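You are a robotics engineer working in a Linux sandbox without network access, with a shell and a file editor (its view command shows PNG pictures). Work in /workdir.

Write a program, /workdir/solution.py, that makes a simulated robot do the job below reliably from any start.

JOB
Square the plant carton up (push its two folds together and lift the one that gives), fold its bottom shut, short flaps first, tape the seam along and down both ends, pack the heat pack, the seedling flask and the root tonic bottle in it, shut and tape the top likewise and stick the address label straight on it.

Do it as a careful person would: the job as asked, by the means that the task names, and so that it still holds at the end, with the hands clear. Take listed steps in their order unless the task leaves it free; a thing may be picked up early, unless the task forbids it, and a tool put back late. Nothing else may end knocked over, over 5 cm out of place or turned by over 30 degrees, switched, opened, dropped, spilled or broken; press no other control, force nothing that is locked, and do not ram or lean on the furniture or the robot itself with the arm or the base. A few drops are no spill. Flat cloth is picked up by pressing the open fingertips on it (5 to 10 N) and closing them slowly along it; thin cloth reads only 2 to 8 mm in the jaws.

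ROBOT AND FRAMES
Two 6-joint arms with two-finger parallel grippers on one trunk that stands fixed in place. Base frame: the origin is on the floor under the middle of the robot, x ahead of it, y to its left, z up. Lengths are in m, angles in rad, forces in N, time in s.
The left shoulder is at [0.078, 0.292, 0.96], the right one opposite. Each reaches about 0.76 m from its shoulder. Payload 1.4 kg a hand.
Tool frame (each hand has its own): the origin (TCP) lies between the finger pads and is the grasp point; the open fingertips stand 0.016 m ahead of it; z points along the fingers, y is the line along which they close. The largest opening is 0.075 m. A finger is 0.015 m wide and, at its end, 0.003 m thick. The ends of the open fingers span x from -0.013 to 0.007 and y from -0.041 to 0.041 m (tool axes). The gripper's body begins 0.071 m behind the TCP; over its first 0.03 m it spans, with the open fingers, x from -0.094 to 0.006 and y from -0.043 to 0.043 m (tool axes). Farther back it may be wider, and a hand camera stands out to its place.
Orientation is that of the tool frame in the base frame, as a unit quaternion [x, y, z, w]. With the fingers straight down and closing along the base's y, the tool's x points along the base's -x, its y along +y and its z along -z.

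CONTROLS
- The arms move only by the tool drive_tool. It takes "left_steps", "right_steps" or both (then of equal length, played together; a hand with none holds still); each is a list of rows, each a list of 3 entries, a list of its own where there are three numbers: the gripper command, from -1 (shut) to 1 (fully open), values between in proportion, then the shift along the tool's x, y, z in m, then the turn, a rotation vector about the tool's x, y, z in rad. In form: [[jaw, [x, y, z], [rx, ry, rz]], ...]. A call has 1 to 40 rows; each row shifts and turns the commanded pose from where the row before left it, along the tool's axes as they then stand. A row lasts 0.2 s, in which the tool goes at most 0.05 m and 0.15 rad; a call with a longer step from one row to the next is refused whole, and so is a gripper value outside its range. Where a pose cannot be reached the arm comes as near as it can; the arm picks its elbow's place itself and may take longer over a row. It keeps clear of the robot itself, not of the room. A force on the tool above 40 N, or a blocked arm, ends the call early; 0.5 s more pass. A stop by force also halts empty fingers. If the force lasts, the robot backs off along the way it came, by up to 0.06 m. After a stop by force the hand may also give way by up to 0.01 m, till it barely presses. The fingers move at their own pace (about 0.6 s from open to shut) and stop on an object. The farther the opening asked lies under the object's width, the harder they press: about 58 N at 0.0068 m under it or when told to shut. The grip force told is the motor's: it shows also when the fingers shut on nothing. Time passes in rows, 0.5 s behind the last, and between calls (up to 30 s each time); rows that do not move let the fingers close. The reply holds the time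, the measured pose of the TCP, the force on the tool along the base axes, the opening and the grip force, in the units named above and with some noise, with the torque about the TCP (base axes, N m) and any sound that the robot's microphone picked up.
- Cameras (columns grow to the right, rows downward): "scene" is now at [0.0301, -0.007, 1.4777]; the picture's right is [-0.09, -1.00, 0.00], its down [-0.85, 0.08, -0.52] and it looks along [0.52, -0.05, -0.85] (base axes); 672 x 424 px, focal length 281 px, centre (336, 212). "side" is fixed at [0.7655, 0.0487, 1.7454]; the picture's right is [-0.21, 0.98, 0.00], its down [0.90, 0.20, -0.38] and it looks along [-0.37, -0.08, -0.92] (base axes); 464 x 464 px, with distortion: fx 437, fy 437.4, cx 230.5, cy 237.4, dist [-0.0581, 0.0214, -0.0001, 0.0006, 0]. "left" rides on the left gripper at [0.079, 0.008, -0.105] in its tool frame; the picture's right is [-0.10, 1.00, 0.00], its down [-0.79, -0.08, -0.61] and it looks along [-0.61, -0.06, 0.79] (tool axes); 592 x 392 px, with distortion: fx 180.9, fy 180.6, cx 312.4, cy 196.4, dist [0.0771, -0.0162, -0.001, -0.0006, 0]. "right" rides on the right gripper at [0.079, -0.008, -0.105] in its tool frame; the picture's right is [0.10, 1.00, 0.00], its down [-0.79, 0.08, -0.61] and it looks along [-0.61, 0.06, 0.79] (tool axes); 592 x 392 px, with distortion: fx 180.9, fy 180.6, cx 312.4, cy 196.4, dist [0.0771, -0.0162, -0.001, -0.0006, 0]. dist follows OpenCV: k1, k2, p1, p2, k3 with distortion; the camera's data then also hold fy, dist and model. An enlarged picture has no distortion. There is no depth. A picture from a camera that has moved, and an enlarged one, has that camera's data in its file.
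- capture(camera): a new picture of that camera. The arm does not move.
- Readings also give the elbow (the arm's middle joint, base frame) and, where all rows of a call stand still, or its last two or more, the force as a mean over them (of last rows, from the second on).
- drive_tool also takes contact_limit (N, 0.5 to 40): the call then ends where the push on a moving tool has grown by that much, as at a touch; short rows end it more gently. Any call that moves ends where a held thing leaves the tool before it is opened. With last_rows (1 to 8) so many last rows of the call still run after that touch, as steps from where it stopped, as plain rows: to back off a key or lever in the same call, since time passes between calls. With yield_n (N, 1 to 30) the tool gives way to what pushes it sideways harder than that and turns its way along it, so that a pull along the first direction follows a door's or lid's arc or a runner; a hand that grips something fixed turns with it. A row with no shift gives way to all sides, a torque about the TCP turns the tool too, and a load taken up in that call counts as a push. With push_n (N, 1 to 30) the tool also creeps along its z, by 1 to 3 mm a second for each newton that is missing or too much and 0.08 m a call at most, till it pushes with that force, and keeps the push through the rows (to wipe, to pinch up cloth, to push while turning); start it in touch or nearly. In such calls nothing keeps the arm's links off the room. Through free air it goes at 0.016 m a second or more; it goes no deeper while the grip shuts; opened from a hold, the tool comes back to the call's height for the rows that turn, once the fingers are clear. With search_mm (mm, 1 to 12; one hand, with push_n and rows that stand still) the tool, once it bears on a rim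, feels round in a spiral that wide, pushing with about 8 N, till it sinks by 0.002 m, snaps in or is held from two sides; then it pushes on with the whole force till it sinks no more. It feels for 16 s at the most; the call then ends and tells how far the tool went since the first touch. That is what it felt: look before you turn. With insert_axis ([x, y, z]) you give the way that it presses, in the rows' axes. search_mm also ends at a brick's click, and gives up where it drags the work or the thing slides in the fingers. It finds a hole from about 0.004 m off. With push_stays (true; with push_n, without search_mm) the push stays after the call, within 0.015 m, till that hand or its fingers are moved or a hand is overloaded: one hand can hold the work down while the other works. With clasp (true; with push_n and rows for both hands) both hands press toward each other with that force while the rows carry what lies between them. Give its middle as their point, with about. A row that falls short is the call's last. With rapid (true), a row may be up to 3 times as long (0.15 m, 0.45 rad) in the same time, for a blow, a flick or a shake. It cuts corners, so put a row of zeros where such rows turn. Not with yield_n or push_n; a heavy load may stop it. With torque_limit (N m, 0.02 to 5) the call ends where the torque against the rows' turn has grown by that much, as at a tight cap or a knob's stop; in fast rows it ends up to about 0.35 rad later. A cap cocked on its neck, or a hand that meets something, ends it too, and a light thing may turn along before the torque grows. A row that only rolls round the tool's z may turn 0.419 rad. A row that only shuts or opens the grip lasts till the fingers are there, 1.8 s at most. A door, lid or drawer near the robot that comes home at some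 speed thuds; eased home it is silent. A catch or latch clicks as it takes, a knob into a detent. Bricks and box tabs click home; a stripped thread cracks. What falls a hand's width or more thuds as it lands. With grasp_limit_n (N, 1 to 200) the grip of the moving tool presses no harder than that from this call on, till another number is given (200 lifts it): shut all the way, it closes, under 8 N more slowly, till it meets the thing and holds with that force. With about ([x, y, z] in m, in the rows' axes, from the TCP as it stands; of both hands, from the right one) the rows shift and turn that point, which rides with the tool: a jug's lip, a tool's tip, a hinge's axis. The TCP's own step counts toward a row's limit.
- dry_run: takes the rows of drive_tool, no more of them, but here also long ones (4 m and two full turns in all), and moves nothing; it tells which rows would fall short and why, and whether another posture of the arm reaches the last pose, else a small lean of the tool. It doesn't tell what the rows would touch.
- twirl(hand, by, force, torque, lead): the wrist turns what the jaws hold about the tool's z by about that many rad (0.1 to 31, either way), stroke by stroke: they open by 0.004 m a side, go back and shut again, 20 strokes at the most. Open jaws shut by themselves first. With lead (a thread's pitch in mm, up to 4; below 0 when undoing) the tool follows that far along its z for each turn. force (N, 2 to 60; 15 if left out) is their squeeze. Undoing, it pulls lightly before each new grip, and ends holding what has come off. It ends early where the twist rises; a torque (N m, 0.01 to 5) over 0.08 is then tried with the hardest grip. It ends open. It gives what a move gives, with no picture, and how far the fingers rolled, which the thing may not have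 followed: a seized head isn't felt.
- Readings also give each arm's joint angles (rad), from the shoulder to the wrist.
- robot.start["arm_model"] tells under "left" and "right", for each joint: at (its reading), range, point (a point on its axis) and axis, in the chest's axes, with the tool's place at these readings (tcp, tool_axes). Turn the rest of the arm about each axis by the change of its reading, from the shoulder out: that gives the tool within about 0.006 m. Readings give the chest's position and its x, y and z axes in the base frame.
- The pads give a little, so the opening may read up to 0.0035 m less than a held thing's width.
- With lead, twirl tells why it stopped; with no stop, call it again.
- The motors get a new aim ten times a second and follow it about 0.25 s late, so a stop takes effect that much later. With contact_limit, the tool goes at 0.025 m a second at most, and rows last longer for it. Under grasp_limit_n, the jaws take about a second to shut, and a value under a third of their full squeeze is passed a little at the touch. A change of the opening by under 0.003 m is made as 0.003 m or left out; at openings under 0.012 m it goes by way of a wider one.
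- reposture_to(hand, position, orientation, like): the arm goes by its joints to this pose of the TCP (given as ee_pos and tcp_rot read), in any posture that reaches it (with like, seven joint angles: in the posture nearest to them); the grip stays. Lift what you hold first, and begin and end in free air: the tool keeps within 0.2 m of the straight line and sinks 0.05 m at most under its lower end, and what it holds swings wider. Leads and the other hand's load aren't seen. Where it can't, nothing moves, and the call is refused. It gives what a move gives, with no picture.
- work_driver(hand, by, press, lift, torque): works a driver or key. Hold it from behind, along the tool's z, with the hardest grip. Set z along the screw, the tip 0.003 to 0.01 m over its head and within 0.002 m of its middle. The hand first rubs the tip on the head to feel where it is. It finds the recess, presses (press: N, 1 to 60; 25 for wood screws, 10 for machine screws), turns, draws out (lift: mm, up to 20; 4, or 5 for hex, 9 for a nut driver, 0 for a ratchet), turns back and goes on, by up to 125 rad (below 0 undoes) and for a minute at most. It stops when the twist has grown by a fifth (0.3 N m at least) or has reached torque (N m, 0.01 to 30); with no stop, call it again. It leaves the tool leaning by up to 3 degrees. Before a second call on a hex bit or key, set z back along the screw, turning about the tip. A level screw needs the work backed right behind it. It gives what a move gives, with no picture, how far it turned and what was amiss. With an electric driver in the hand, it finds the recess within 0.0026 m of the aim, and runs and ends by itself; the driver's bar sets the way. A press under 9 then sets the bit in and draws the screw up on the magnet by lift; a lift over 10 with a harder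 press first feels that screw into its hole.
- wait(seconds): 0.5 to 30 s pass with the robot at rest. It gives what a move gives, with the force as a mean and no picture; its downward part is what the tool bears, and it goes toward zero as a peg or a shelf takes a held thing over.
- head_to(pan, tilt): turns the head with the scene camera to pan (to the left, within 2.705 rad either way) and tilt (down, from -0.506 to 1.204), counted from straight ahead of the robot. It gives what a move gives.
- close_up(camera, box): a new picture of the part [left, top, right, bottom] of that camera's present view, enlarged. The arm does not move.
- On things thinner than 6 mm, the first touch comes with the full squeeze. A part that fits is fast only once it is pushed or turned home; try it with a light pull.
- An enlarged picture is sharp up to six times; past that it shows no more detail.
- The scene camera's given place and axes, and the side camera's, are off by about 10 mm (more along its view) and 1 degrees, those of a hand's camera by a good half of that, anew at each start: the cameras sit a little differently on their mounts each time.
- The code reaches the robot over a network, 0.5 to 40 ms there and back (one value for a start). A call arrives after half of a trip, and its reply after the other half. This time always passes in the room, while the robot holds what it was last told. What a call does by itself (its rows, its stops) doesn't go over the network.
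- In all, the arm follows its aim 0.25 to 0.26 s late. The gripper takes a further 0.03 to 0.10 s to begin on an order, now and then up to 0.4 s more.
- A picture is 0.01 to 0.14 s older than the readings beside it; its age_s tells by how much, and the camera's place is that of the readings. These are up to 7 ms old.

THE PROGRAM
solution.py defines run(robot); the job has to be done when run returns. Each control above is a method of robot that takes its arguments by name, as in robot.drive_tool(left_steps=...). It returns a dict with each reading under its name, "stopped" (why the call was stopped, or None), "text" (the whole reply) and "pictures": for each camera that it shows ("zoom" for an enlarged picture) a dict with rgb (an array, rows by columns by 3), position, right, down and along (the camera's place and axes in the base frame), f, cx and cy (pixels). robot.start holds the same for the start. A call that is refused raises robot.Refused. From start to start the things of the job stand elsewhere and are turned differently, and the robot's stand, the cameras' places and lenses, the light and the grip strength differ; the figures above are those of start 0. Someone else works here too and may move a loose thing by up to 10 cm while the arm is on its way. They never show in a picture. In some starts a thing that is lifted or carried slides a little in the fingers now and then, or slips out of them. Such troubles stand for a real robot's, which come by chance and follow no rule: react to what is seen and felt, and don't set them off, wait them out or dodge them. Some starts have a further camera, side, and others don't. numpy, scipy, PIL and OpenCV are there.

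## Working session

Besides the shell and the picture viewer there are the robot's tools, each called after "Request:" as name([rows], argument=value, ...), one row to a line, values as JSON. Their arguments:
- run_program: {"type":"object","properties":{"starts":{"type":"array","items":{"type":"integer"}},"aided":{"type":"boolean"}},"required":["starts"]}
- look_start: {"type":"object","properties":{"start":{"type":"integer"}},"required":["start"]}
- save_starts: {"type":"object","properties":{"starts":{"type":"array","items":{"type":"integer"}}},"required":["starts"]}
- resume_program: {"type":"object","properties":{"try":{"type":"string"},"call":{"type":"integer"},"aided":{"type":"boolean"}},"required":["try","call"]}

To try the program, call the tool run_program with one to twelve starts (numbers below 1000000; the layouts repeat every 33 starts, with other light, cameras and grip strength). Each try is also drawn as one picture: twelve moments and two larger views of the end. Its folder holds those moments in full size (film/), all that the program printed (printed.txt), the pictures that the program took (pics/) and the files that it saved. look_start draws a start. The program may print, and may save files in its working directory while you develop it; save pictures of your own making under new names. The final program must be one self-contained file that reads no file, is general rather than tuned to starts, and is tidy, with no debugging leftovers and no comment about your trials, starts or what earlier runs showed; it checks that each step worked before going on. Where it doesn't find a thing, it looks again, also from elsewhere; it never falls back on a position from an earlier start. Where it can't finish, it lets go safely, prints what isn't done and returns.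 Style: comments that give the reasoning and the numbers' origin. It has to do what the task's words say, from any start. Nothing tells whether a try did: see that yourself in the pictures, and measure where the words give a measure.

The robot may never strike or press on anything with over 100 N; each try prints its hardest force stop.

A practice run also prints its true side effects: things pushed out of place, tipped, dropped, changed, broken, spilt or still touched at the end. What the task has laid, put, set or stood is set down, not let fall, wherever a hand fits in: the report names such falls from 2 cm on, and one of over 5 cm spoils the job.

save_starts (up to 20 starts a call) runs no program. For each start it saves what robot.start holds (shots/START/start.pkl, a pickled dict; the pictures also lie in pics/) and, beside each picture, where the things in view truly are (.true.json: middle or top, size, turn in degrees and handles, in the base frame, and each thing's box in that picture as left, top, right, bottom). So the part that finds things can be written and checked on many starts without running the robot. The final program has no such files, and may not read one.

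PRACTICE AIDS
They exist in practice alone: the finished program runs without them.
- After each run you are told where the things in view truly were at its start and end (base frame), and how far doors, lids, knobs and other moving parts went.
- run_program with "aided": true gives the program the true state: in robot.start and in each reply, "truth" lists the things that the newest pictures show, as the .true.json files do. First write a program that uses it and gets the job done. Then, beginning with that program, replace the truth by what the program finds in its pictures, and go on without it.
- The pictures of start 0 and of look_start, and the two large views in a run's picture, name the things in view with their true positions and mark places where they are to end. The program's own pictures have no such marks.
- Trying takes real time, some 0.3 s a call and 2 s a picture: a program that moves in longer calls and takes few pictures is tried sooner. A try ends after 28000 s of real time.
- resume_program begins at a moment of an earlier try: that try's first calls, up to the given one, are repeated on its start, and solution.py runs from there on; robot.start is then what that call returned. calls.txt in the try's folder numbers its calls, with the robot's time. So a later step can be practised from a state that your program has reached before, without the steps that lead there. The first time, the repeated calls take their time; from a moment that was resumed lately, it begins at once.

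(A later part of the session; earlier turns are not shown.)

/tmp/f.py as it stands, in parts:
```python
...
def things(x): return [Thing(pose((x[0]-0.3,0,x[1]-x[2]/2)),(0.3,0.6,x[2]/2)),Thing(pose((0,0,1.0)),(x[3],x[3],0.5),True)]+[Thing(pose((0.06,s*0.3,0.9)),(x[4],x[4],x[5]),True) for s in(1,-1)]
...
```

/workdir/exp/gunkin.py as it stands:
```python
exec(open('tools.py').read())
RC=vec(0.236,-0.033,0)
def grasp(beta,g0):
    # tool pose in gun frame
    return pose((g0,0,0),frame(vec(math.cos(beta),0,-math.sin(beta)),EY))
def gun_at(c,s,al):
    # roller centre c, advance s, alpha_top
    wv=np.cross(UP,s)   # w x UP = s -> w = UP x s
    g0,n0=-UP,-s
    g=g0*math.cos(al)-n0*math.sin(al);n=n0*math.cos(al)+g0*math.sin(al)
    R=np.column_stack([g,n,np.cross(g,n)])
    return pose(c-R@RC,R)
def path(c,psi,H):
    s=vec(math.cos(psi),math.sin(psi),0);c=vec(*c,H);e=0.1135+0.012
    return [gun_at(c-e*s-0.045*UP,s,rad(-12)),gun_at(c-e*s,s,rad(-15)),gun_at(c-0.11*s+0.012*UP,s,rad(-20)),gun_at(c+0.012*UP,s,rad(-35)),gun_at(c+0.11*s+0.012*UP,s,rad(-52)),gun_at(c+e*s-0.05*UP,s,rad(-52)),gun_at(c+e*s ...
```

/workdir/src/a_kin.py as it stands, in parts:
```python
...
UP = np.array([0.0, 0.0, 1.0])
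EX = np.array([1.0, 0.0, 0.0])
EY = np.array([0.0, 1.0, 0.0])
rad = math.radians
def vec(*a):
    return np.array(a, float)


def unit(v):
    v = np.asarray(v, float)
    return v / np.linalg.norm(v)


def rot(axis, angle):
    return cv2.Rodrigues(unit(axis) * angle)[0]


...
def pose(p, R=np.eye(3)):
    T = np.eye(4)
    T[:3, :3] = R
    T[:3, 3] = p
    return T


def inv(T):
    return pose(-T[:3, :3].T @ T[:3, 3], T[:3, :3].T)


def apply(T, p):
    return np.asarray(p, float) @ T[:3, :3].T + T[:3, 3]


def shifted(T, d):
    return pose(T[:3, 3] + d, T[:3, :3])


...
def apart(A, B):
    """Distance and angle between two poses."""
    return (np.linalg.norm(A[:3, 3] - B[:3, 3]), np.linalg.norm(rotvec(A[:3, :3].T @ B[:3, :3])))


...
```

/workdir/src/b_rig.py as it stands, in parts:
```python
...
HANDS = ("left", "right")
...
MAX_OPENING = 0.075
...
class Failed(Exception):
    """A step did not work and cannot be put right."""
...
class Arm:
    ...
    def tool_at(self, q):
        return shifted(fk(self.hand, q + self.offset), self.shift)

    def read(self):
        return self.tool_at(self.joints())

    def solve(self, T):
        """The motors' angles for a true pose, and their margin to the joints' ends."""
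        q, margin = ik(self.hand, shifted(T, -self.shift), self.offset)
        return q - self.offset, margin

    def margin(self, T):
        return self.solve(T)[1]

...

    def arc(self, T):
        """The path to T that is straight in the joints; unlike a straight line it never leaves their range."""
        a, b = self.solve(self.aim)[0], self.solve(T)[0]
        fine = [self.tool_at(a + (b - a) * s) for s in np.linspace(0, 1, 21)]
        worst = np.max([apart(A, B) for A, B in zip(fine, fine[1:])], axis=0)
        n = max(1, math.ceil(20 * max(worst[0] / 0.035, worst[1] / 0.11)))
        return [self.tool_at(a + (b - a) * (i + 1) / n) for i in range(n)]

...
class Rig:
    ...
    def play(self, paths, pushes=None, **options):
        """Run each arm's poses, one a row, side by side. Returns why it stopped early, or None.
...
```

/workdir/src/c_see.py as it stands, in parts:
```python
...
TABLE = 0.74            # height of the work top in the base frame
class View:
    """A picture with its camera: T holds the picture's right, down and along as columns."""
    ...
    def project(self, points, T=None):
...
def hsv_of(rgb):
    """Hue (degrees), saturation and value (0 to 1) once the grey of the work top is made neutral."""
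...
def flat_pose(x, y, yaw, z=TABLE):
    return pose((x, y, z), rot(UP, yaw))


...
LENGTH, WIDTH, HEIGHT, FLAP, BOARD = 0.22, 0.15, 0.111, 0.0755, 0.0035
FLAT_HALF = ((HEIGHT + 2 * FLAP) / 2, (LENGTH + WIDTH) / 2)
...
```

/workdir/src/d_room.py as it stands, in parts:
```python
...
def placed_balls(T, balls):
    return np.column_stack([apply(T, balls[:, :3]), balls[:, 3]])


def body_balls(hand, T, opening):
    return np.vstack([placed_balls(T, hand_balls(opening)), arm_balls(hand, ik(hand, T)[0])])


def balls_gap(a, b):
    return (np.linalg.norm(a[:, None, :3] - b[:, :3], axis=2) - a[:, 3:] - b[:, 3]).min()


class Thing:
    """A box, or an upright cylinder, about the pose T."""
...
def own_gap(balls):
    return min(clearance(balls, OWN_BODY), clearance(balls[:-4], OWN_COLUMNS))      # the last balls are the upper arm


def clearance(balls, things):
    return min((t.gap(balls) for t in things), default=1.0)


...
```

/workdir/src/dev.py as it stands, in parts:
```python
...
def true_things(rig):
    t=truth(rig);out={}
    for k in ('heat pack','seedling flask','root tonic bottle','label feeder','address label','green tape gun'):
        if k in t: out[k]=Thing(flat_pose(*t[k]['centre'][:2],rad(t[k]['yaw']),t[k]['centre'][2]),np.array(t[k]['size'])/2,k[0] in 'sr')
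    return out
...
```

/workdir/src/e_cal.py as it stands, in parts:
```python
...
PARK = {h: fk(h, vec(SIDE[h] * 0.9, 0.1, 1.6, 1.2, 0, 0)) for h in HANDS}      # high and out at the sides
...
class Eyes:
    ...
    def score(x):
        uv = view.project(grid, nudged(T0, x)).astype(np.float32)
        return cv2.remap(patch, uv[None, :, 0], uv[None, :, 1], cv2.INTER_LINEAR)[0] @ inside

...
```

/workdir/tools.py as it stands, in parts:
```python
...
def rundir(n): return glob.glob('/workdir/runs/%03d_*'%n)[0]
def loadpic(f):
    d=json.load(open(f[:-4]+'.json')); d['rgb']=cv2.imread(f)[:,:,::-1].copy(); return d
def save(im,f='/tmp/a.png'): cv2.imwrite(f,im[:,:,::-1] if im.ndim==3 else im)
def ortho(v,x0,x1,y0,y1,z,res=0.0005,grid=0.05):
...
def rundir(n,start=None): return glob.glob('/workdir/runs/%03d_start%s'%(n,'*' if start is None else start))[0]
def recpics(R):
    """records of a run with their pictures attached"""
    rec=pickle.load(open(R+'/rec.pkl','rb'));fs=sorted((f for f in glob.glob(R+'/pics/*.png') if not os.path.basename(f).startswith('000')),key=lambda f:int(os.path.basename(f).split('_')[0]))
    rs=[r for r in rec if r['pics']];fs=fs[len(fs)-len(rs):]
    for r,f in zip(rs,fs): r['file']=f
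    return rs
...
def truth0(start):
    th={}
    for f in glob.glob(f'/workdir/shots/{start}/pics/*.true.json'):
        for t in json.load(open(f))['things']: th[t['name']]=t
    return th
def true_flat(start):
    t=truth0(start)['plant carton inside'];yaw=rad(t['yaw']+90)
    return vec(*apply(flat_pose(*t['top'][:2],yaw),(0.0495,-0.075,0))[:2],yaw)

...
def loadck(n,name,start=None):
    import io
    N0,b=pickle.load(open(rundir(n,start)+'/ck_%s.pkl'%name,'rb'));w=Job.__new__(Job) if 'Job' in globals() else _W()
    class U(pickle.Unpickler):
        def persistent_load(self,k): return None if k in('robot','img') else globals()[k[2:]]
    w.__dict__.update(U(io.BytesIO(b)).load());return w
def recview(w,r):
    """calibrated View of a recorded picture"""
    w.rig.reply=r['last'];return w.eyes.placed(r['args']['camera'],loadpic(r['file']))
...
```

```bash
cd /workdir; cat > /tmp/t.py <<'E'
exec(open('tools.py').read())
ims=[]
for s in range(33):
    t=truth0(s);f=true_flat(s)
    g=t.get('green tape gun',{})
    def c(k): return '(%.2f %.2f)'%tuple(t[k]['centre'][:2]) if k in t else '?'
    print(s,'flat (%.2f %.2f %3.0f)'%(f[0],f[1],math.degrees(f[2])),'gunH',g.get('handles',[[0,0]])[0][:2],g.get('yaw'),'fl',c('seedling flask'),'bo',c('root tonic bottle'),'hp',c('heat pack'),'fe',c('label feeder'),t.get('label feeder',{}).get('yaw'))
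for s in (1,3,5,8,12,20,25,29):
    fs=glob.glob(f'shots/{s}/pics/*side.png') or glob.glob(f'shots/{s}/pics/*scene.png')
    im=ortho(View(loadpic(fs[0])),0.2,0.9,-0.5,0.75,TABLE,res=0.0018,grid=0.1);cv2.putText(im,str(s),(30,40),0,1,(255,0,0),2);ims.append(im)
save(np.vstack([np.hstack(ims[i:i+2]) for i in range(0,8,2)]))
E
python3 /tmp/t.py
```

```text
0 flat (0.42 -0.03  12) gunH [0.399, 0.368] 1.0 fl (0.36 0.24) bo (0.45 0.22) hp (0.64 0.24) fe (0.45 -0.32) -109.0
1 flat (0.48 -0.04   0) gunH [0.414, 0.358] 2.0 fl (0.44 0.20) bo (0.52 0.20) hp (0.64 0.21) fe (0.48 -0.32) -123.0
2 flat (0.38 0.06  -6) gunH [0.353, 0.416] 2.0 fl (0.45 0.32) bo (0.63 0.16) hp (0.60 0.25) fe (0.44 -0.30) -84.0
3 flat (0.47 -0.00  33) gunH [0.401, 0.351] 0.0 fl (0.39 0.24) bo (0.64 0.11) hp (0.63 0.20) fe (0.42 -0.30) -104.0
4 flat (0.51 -0.01   7) gunH [0, 0] None fl (0.46 0.24) bo (0.68 0.11) hp (0.69 0.20) fe ? None
5 flat (0.44 0.08  19) gunH [0.456, 0.457] 1.0 fl (0.36 0.36) bo (0.49 0.36) hp (0.62 0.34) fe (0.48 -0.22) -71.0
6 flat (0.48 0.14   6) gunH [0.449, 0.502] 3.0 fl (0.45 0.38) bo (0.53 0.40) hp (0.70 0.30) fe (0.48 -0.21) -92.0
7 flat (0.41 -0.03  -6) gunH [0.508, 0.348] 0.0 fl (0.39 0.24) bo (0.47 0.23) hp (0.54 0.23) fe ? None
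8 flat (0.42 0.08   2) gunH [0.395, 0.464] -1.0 fl (0.37 0.34) bo (0.61 0.26) hp (0.54 0.34) fe (0.56 -0.24) -63.0
9 flat (0.51 0.06 -10) gunH [0.425, 0.464] -2.0 fl (0.43 0.32) bo (0.52 0.32) hp (0.67 0.32) fe (0.48 -0.20) -124.0
10 flat (0.47 0.05   1) gunH [0.437, 0.462] 0.0 fl (0.36 0.30) bo (0.47 0.36) hp (0.62 0.34) fe (0.52 -0.24) -84.0
11 flat (0.53 0.10   0) gunH [0.464, 0.458] 2.0 fl (0.40 0.36) bo (0.54 0.31) hp (0.63 0.35) fe (0.59 -0.21) -90.0
12 flat (0.48 -0.05   8) gunH [0.479, 0.303] 0.0 fl (0.55 0.21) bo (0.67 0.10) hp (0.69 0.20) fe (0.46 -0.33) -109.0
13 flat (0.49 -0.02   0) gunH [0.513, 0.309] 2.0 fl (0.41 0.21) bo (0.55 0.22) hp (0.66 0.21) fe (0.48 -0.33) -116.0
14 flat (0.47 0.13   2) gunH [0.459, 0.507] 1.0 fl (0.38 0.40) bo (0.46 0.39) hp (0.67 0.39) fe ? None
15 flat (0.53 0.04   0) gunH [0.464, 0.408] 2.0 fl (0.38 0.30) bo (0.53 0.26) hp (0.63 0.30) fe ? None
16 flat (0.40 0.07  -5) gunH [0.364, 0.458] 2.0 fl (0.33 0.32) bo (0.60 0.17) hp (0.57 0.36) fe (0.49 -0.21) -90.0
17 flat (0.47 -0.03   4) gunH [0.424, 0.351] 1.0 fl (0.44 0.23) bo (0.71 0.21) hp (0.59 0.22) fe ? None
18 flat (0.46 0.05 -10) gunH [0.404, 0.414] -2.0 fl (0.39 0.31) bo (0.68 0.11) hp (0.59 0.31) fe (0.45 -0.22) -93.0
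19 flat (0.50 0.00  26) gunH [0.392, 0.362] -1.0 fl (0.41 0.25) bo (0.66 0.07) hp (0.67 0.24) fe ? None
20 flat (0.39 -0.01   0) gunH [0.382, 0.359] 1.0 fl (0.34 0.25) bo (0.41 0.24) hp (0.52 0.24) fe (0.49 -0.29) -112.0
21 flat (0.42 0.03  -3) gunH [0.406, 0.407] -5.0 fl (0.34 0.27) bo (0.65 0.19) hp (0.56 0.28) fe (0.45 -0.25) -82.0
22 flat (0.48 -0.05   0) gunH [0.414, 0.308] 2.0 fl (0.33 0.21) bo (0.64 0.09) hp (0.54 0.19) fe (0.54 -0.36) -90.0
23 flat (0.49 -0.01   5) gunH [0.448, 0.352] 1.0 fl (0.37 0.22) bo (0.67 0.00) hp (0.56 0.25) fe (0.65 -0.32) -76.0
24 flat (0.48 -0.00   0) gunH [0.414, 0.358] 2.0 fl (0.65 0.08) bo (0.37 0.27) hp (0.43 0.24) fe (0.54 -0.31) -90.0
25 flat (0.41 -0.09  -9) gunH [0.441, 0.307] 1.0 fl (0.32 0.22) bo (0.60 0.10) hp (0.47 0.21) fe (0.41 -0.38) -112.0
26 flat (0.46 0.09   1) gunH [0.454, 0.462] 1.0 fl (0.47 0.36) bo (0.65 0.14) hp (0.63 0.33) fe ? None
27 flat (0.44 -0.05 -13) gunH [0.445, 0.365] 3.0 fl (0.43 0.25) bo (0.70 0.00) hp (0.59 0.25) fe (0.61 -0.32) -96.0
28 flat (0.51 0.04 -18) gunH [0.466, 0.413] 3.0 fl (0.42 0.30) bo (0.52 0.32) hp (0.72 0.25) fe (0.48 -0.27) -113.0
29 flat (0.48 -0.00   0) gunH [0.414, 0.358] 2.0 fl (0.47 0.25) bo (0.65 0.16) hp (0.58 0.26) fe (0.54 -0.31) -90.0
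30 flat (0.49 -0.02  -5) gunH [0.426, 0.356] -1.0 fl (0.36 0.23) bo (0.43 0.24) hp (0.61 0.24) fe (0.48 -0.28) -104.0
31 flat (0.52 -0.02 -19) gunH [0.464, 0.358] 2.0 fl (0.41 0.24) bo (0.50 0.22) hp (0.69 0.20) fe (0.52 -0.35) -109.0
32 flat (0.52 0.07 -13) gunH [0, 0] None fl (0.42 0.32) bo (0.65 0.33) hp (0.69 -0.02) fe ? None
```

View /tmp/a.png

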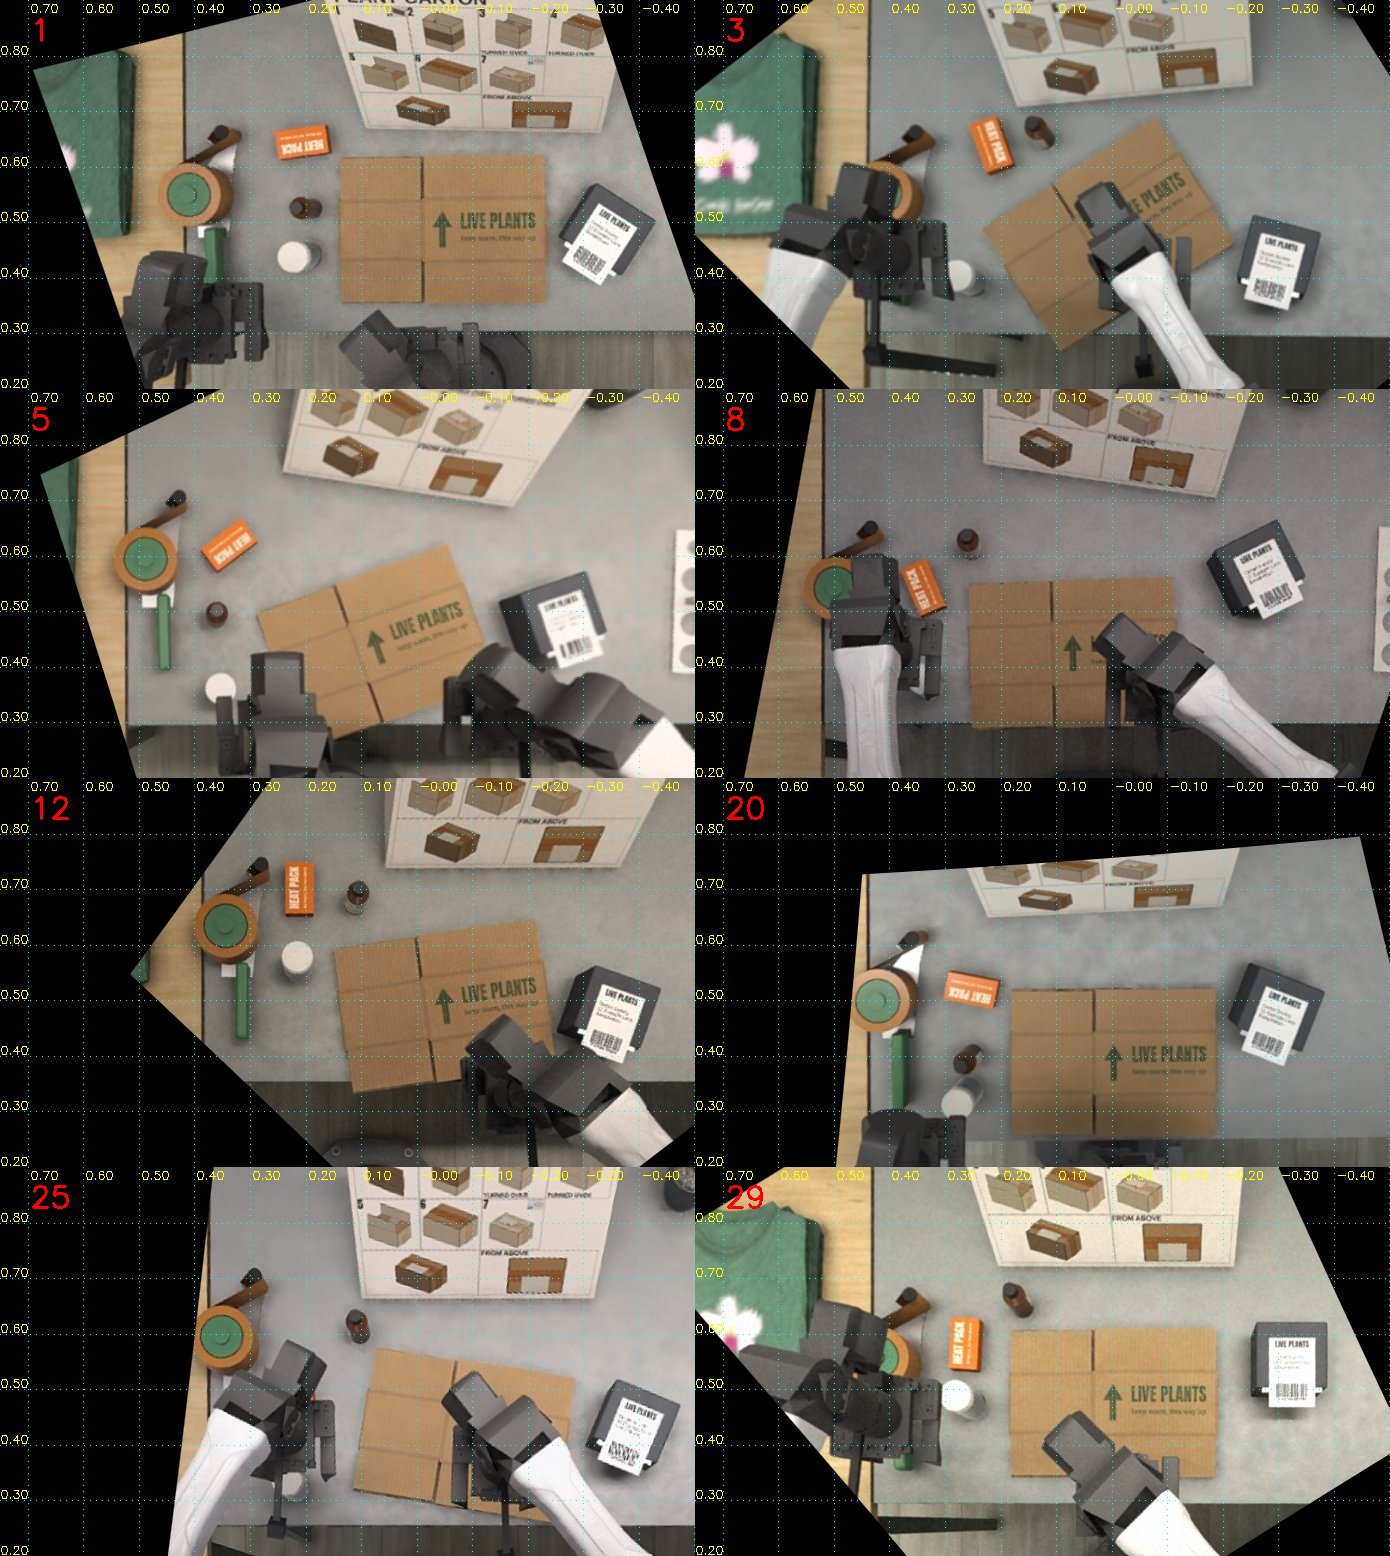

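```bash
cd /workdir
cat > src/f_carton.py <<'E'


# ---------------------------------------------------------------- the carton

END, SIDE_WALL, RIM = LENGTH / 2 + BOARD, WIDTH / 2 + BOARD, HEIGHT / 2 + BOARD / 2     # outer half sizes when shut
TOP, BOTTOM = 1, -1
FRONT, RIGHT, BACK, LEFT = range(4)
LYING = np.column_stack([EY, UP, EX])       # the carton's axes as it lies at first, its bottom toward the robot


class Carton:
    """Four walls hinged into a loop, with a flap at each end of each.

    T is its middle: x along the long walls, y from the front wall to the back wall, z toward the top flaps.
    angle is 0 when flat and a right angle when square; flaps[end] holds how far each flap is folded in.
    """

    def __init__(self, R, xy, angle=math.pi / 2, flaps=None):
        self.angle = angle
        self.flaps = {TOP: np.zeros(4), BOTTOM: np.zeros(4)} if flaps is None else {e: f.copy() for e, f in flaps.items()}
        self.T = pose((*xy[:2], 0.0), R)
        self.T[2, 3] = TABLE - self.plates()[..., 2].min()

    def hinges(self):
        """The four creases between the walls, from the left fold round by the front wall."""
        rise = WIDTH / 2 * vec(-math.cos(self.angle), math.sin(self.angle), 0)
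        return np.array([s * LENGTH / 2 * EX + r * rise for s, r in ((1, -1), (-1, -1), (-1, 1), (1, 1))])

    def plates(self):
        """The eight corners of each wall and flap."""
        hinges, out = self.hinges(), []
        for i in range(4):
            a, b = hinges[i], hinges[(i + 1) % 4]
            along = unit(b - a)
            normal = vec(-along[1], along[0], 0)
            short = BOARD * (i % 2)                     # the short flaps hinge one board lower, and are longer
            ends = np.array([a, b]) + BOARD / 2 * normal
            out.append((ends, -(HEIGHT / 2 - short) * UP, (HEIGHT - 2 * short) * UP, normal))
            for end in (TOP, BOTTOM):
                c, s = math.cos(self.flaps[end][i]), math.sin(self.flaps[end][i])
                out.append((ends + 0.003 * np.array([along, -along]), end * (HEIGHT / 2 - short) * UP,
                            (FLAP + short) * (end * c * UP - s * normal), c * normal + end * s * UP))
        ends, start, reach, normal = (np.array(a) for a in zip(*out))
        corner = (ends[:, :, None, None] + start[:, None, None, None] + vec(0, 1)[:, None, None] * reach[:, None, None, None]
                  + vec(-1, 1)[:, None] * BOARD / 2 * normal[:, None, None, None])
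        return apply(self.T, corner.reshape(12, 8, 3))

    def changed(self, shift=(0, 0), turn=0.0, angle=0.0):
        return Carton(rot(UP, turn) @ self.T[:3, :3], self.T[:2, 3] + shift, self.angle + angle, self.flaps)

    def hull(self):
        p = apply(inv(self.T), self.plates().reshape(-1, 3))
        return Thing(self.T @ pose((p.max(0) + p.min(0)) / 2), (p.max(0) - p.min(0)) / 2)

    def as_flat(self):
        """While it lies on its front wall: the frame that it would have if it fell flat."""
        R = self.T[:3, :3] @ LYING.T
        p = apply(self.T, self.hinges()[0]) - FLAT_HALF[1] * R[:, 1]
        return pose((*p[:2], TABLE), R)


def lying(C, angle):
    """The carton opened by angle from its flat place C."""
    return Carton(C[:3, :3] @ LYING, apply(C, (0, WIDTH / 2 * (1 - math.cos(angle)), 0)), angle)


def card_evidence(view, hidden):
    """1 where the picture shows card, lit or shaded, -1 where not, and 0 behind the balls that may hide it."""
    h, s, v = hsv_of(view.rgb)
    card = np.clip((s - 0.33) / 0.1, -1, 1)
    card = np.minimum(card, np.clip((16 - np.abs(h - 31)) / 4, -1, 1))
    card = np.minimum(card, np.clip((v - 0.05) / 0.03, -1, 1))
    card[(s > 0.76) & (v > 0.4)] = -1       # the heat pack's orange
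    return blanked(card, view, hidden)


def blanked(image, view, balls):
    depth = apply(inv(view.T), balls[:, :3])[:, 2]
    for uv, d, r in zip(view.project(balls[:, :3]), depth, balls[:, 3]):
        if d > 0.02 and np.abs(uv).max() < 5000:
            cv2.circle(image, (int(uv[0]), int(uv[1])), int(view.f[0] * (r + 0.018) / d), 0, -1)
    return image


def outline(view, plates, shrink=1):
    mask = np.zeros((int(view.size[1]) // shrink, int(view.size[0]) // shrink), np.uint8)
    for uv in view.project(plates):
        points = np.round(((uv + 0.5) / shrink - 0.5) * 16).astype(np.int32)
        cv2.fillConvexPoly(mask, cv2.convexHull(points), 1, cv2.LINE_8, 4)
    return mask


def climb(score, x, steps, rounds):
    """Pattern search: try each step both ways, then halve the steps."""
    x, steps = np.array(x, float), np.array(steps, float)
    best = score(x)
    for _ in range(rounds):
        for _ in range(12):
            before = best
            for step in steps:
                for sign in (1, -1):
                    value = score(x + sign * step)
                    if value > best:
                        x, best = x + sign * step, value
                        break
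            if best == before:
                break
        steps = steps / 2
    return x, best


def fit_carton(view, hidden, guess, shear=False, far=False):
    """The carton whose outline covers most card, and the share of that outline that shows card."""
    evidence = card_evidence(view, hidden)

    def made(x):
        return guess.changed(x[:2], x[2], x[3])

    def scorer(shrink):
        small = cv2.resize(evidence, None, fx=1 / shrink, fy=1 / shrink, interpolation=cv2.INTER_AREA)
        return lambda x: float(small[:int(view.size[1]) // shrink, :int(view.size[0]) // shrink]
                               [outline(view, made(x).plates(), shrink) > 0].sum())

    along = guess.T[:2, 0]
    steps = [(0.01, 0, 0, 0), (0, 0.01, 0, 0), (0, 0, 0.08, 0)]
    if shear:       # either long wall may be the one that is best seen
        steps += [(0, 0, 0, 0.1), (*(0.0075 * along), 0, 0.1), (*(-0.0075 * along), 0, 0.1)]
    starts = [np.zeros(4)]
    if far:
        starts += [vec(a, b, 0, 0) for a in (-0.07, 0, 0.07) for b in (-0.07, 0, 0.07) if a or b]
    coarse = scorer(1 if far else 2)
    x = max((climb(coarse, x, steps, 2) for x in starts), key=lambda r: r[1])[0]
    carton = made(climb(scorer(1), x, np.array(steps) / 4, 3)[0])
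    seen = evidence[(outline(view, carton.plates()) > 0) & (evidence != 0)]
    return carton, (np.mean(seen > 0) if len(seen) > 300 else 0.0)
E
cat > src/g_job.py <<'E'


# ---------------------------------------------------------- moving about safely

class Room:
    """What stands where, and ways for the arms that keep off it."""

    def __init__(self, rig):
        self.rig = rig
        self.things = {}
        self.held = {hand: np.zeros((0, 4)) for hand in HANDS}      # balls in the tool frame for what a hand carries

    def other(self, arm):
        return self.rig.right if arm is self.rig.left else self.rig.left

    def balls(self, arm, T=None, opening=None):
        T = arm.aim if T is None else T
        opening = max(arm.opening(), (arm.jaw + 1) / 2 * MAX_OPENING) if opening is None else opening
        return np.vstack([placed_balls(T, self.held[arm.hand]), body_balls(arm.hand, T, opening)])

    def hiding(self):
        return np.vstack([self.balls(arm, arm.read()) for arm in self.rig.arms])

    def gap(self, arm, T, skip=(), opening=None, beside=None):
        """The least room round the arm at T (m). A joint near its end and the robot's own body count too."""
        balls = self.balls(arm, T, opening)
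        gaps = [arm.margin(T) / 8, own_gap(balls) - 0.015,
                clearance(balls, [t for name, t in self.things.items() if name not in skip])]
        if "table" not in skip:
            gaps.append((balls[:, 2] - balls[:, 3]).min() - TABLE)
        if "arm" not in skip:
            gaps.append(balls_gap(balls, self.balls(self.other(arm)) if beside is None else beside) - 0.01)
        return min(gaps)

    def least_gap(self, arm, poses, skip=(), opening=None, beside=None, enough=-1.0):
        least = 1.0
        for T in poses:
            least = min(least, self.gap(arm, T, skip, opening, beside))
            if least < enough:
                break
        return least

    def travel(self, arm, T, skip=()):
        """Swing to T, by way of higher poses if the direct way comes too near anything."""
        start, beside, rng = arm.aim, self.balls(self.other(arm)), np.random.default_rng(0)
        need = min(0.03, self.gap(arm, start, skip), self.gap(arm, T, skip)) - 0.004
        lifts = [vec(*d) for d in ((0, 0, 0.06), (0, 0, 0.12), (-0.04, 0, 0.2))]
        routes = [[]] + [[shifted(P, d)] for d in lifts for P in (T, start)]
        routes += [[shifted(start, a), shifted(T, b)] for a in lifts for b in lifts]
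        routes += [[shifted(start, d), PARK[arm.hand], shifted(T, d)] for d in lifts]
        a, b = arm.solve(start)[0], arm.solve(T)[0]
        routes += [[arm.tool_at(q + rng.normal(0, 0.35, 6) - vec(0, 0.2, 0, 0, 0, 0)) for q in ends]
                   for ends in [[(a + b) / 2]] * 40 + [[a, b]] * 80]
        best = (-1.0, None)
        for ways in routes:
            if all(arm.margin(P) > 0.05 for P in ways):
                path = sum((arm.arc(B, A) for A, B in zip([start] + ways, ways + [T])), [])
                best = max(best, (self.least_gap(arm, path, skip, None, beside, best[0]), path), key=lambda r: r[0])
                if best[0] >= need:
                    break
        if best[0] < min(need, 0.008):
            raise Failed("the %s arm finds no free way" % arm.hand)
        why = self.rig.play({arm: best[1]})
        if why:
            raise Failed("the %s arm was stopped on its way: %s" % (arm.hand, why))

    def park(self, *arms):
        for arm in arms or self.rig.arms:
            if apart(arm.aim, PARK[arm.hand])[0] > 0.02:
                self.travel(arm, PARK[arm.hand])
E
python3 - <<'E'
import re
s=open('/workdir/src/b_rig.py').read()
s=s.replace('''    def arc(self, T):
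        """The path to T that is straight in the joints; unlike a straight line it never leaves their range."""
        a, b = self.solve(self.aim)[0], self.solve(T)[0]''','''    def arc(self, T, start=None):
        """The path to T that is straight in the joints; unlike a straight line it never leaves their range."""
        a, b = self.solve(self.aim if start is None else start)[0], self.solve(T)[0]''')
open('/workdir/src/b_rig.py','w').write(s)
E
cat > /tmp/t.py <<'E'
exec(open('tools.py').read())
import time
w=loadck(23,'b120');room=Room(w.rig);ims=[]
for n,angs in ((24,{161:36.6,184:87.2,174:129.2}),(23,{141:85.2,156:67.5})):
  for r in recpics(rundir(n)):
    if r['args']['camera']!='scene' or r['n'] not in angs: continue
    v=recview(w,r);hid=room.hiding();t=time.time()
    c,q=fit_carton(v,hid,lying(flat_pose(0.54,-0.01,0.05),rad(angs[r['n']]+8)),shear=True)
    F=c.as_flat();print(r['n'],F[:2,3],math.degrees(math.atan2(F[1,0],F[0,0])),math.degrees(c.angle),angs[r['n']],q,time.time()-t)
    im=v.rgb.copy();cs,_=cv2.findContours(outline(v,c.plates()),cv2.RETR_LIST,cv2.CHAIN_APPROX_NONE);cv2.drawContours(im,cs,-1,(0,255,0),1)
    e=((card_evidence(v,hid)+1)*127).astype(np.uint8);ims.append(np.hstack([im,np.dstack([e]*3)]))
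save(cv2.resize(np.vstack(ims[:3]),None,fx=0.8,fy=0.8,interpolation=cv2.INTER_AREA))
E
python3 /tmp/t.py
```

```text
161 [ 0.5548 -0.0153] 1.145915590261647 36.00563307303765 36.6 0.8866316925252075 0.18463635444641113
174 [ 0.5463 -0.0071] 0.859436692696235 123.59225236564295 129.2 0.8431752746929901 0.17510533332824707
184 [ 0.5744 -0.0167] 0.5729577951308231 88.39612618282149 87.2 0.8801793475054571 0.13209247589111328
141 [0.5567 0.0124] 1.7188733853924698 73.86267441433472 85.2 0.8493463637517451 0.12249016761779785
156 [ 0.5574 -0.0156] 9.443567789689213e-16 67.97992893890793 67.5 0.8628280149949712 0.11966776847839355
```

View /tmp/a.png

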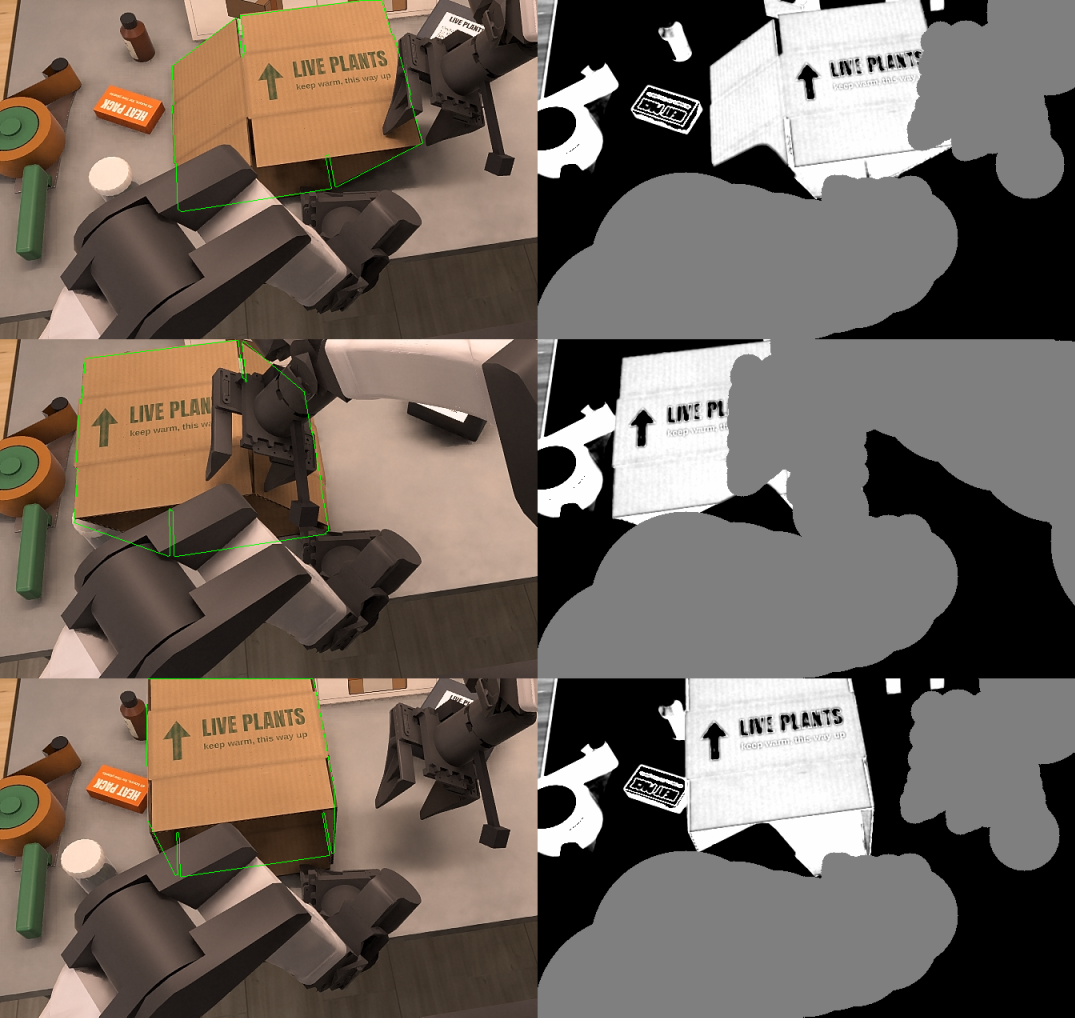

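```bash
cd /workdir; ls; wc -l src/*.py; ls exp runs | tail -60
```

```text
__pycache__
exp
last
mk
mont
pics
runs
shots
solution.py
src
start0
tools.py
  142 src/a_kin.py
  193 src/b_rig.py
  208 src/c_see.py
   72 src/d_room.py
   92 src/dev.py
  173 src/e_cal.py
  135 src/f_carton.py
   70 src/g_job.py
 1085 total
exp:
e1.py
e10.py
e11.py
e12.py
e13.py
e14.py
e15.py
e16.py
e17.py
e18.py
e19.py
e2.py
e3.py
e4.py
e5.py
e6.py
e7.py
e8.py
e9.py
gunkin.py

runs:
003_start0
004_start0
005_start29
006_start29
007_start20
008_start17
008_start29
009_start17
010_start17
011_start17
012_start17
013_start17
014_start17
015_start17
016_start17
016_start20
017_start17
018_start17
019_start17
020_start17
021_start17
022_start17
023_start17
024_start17
```

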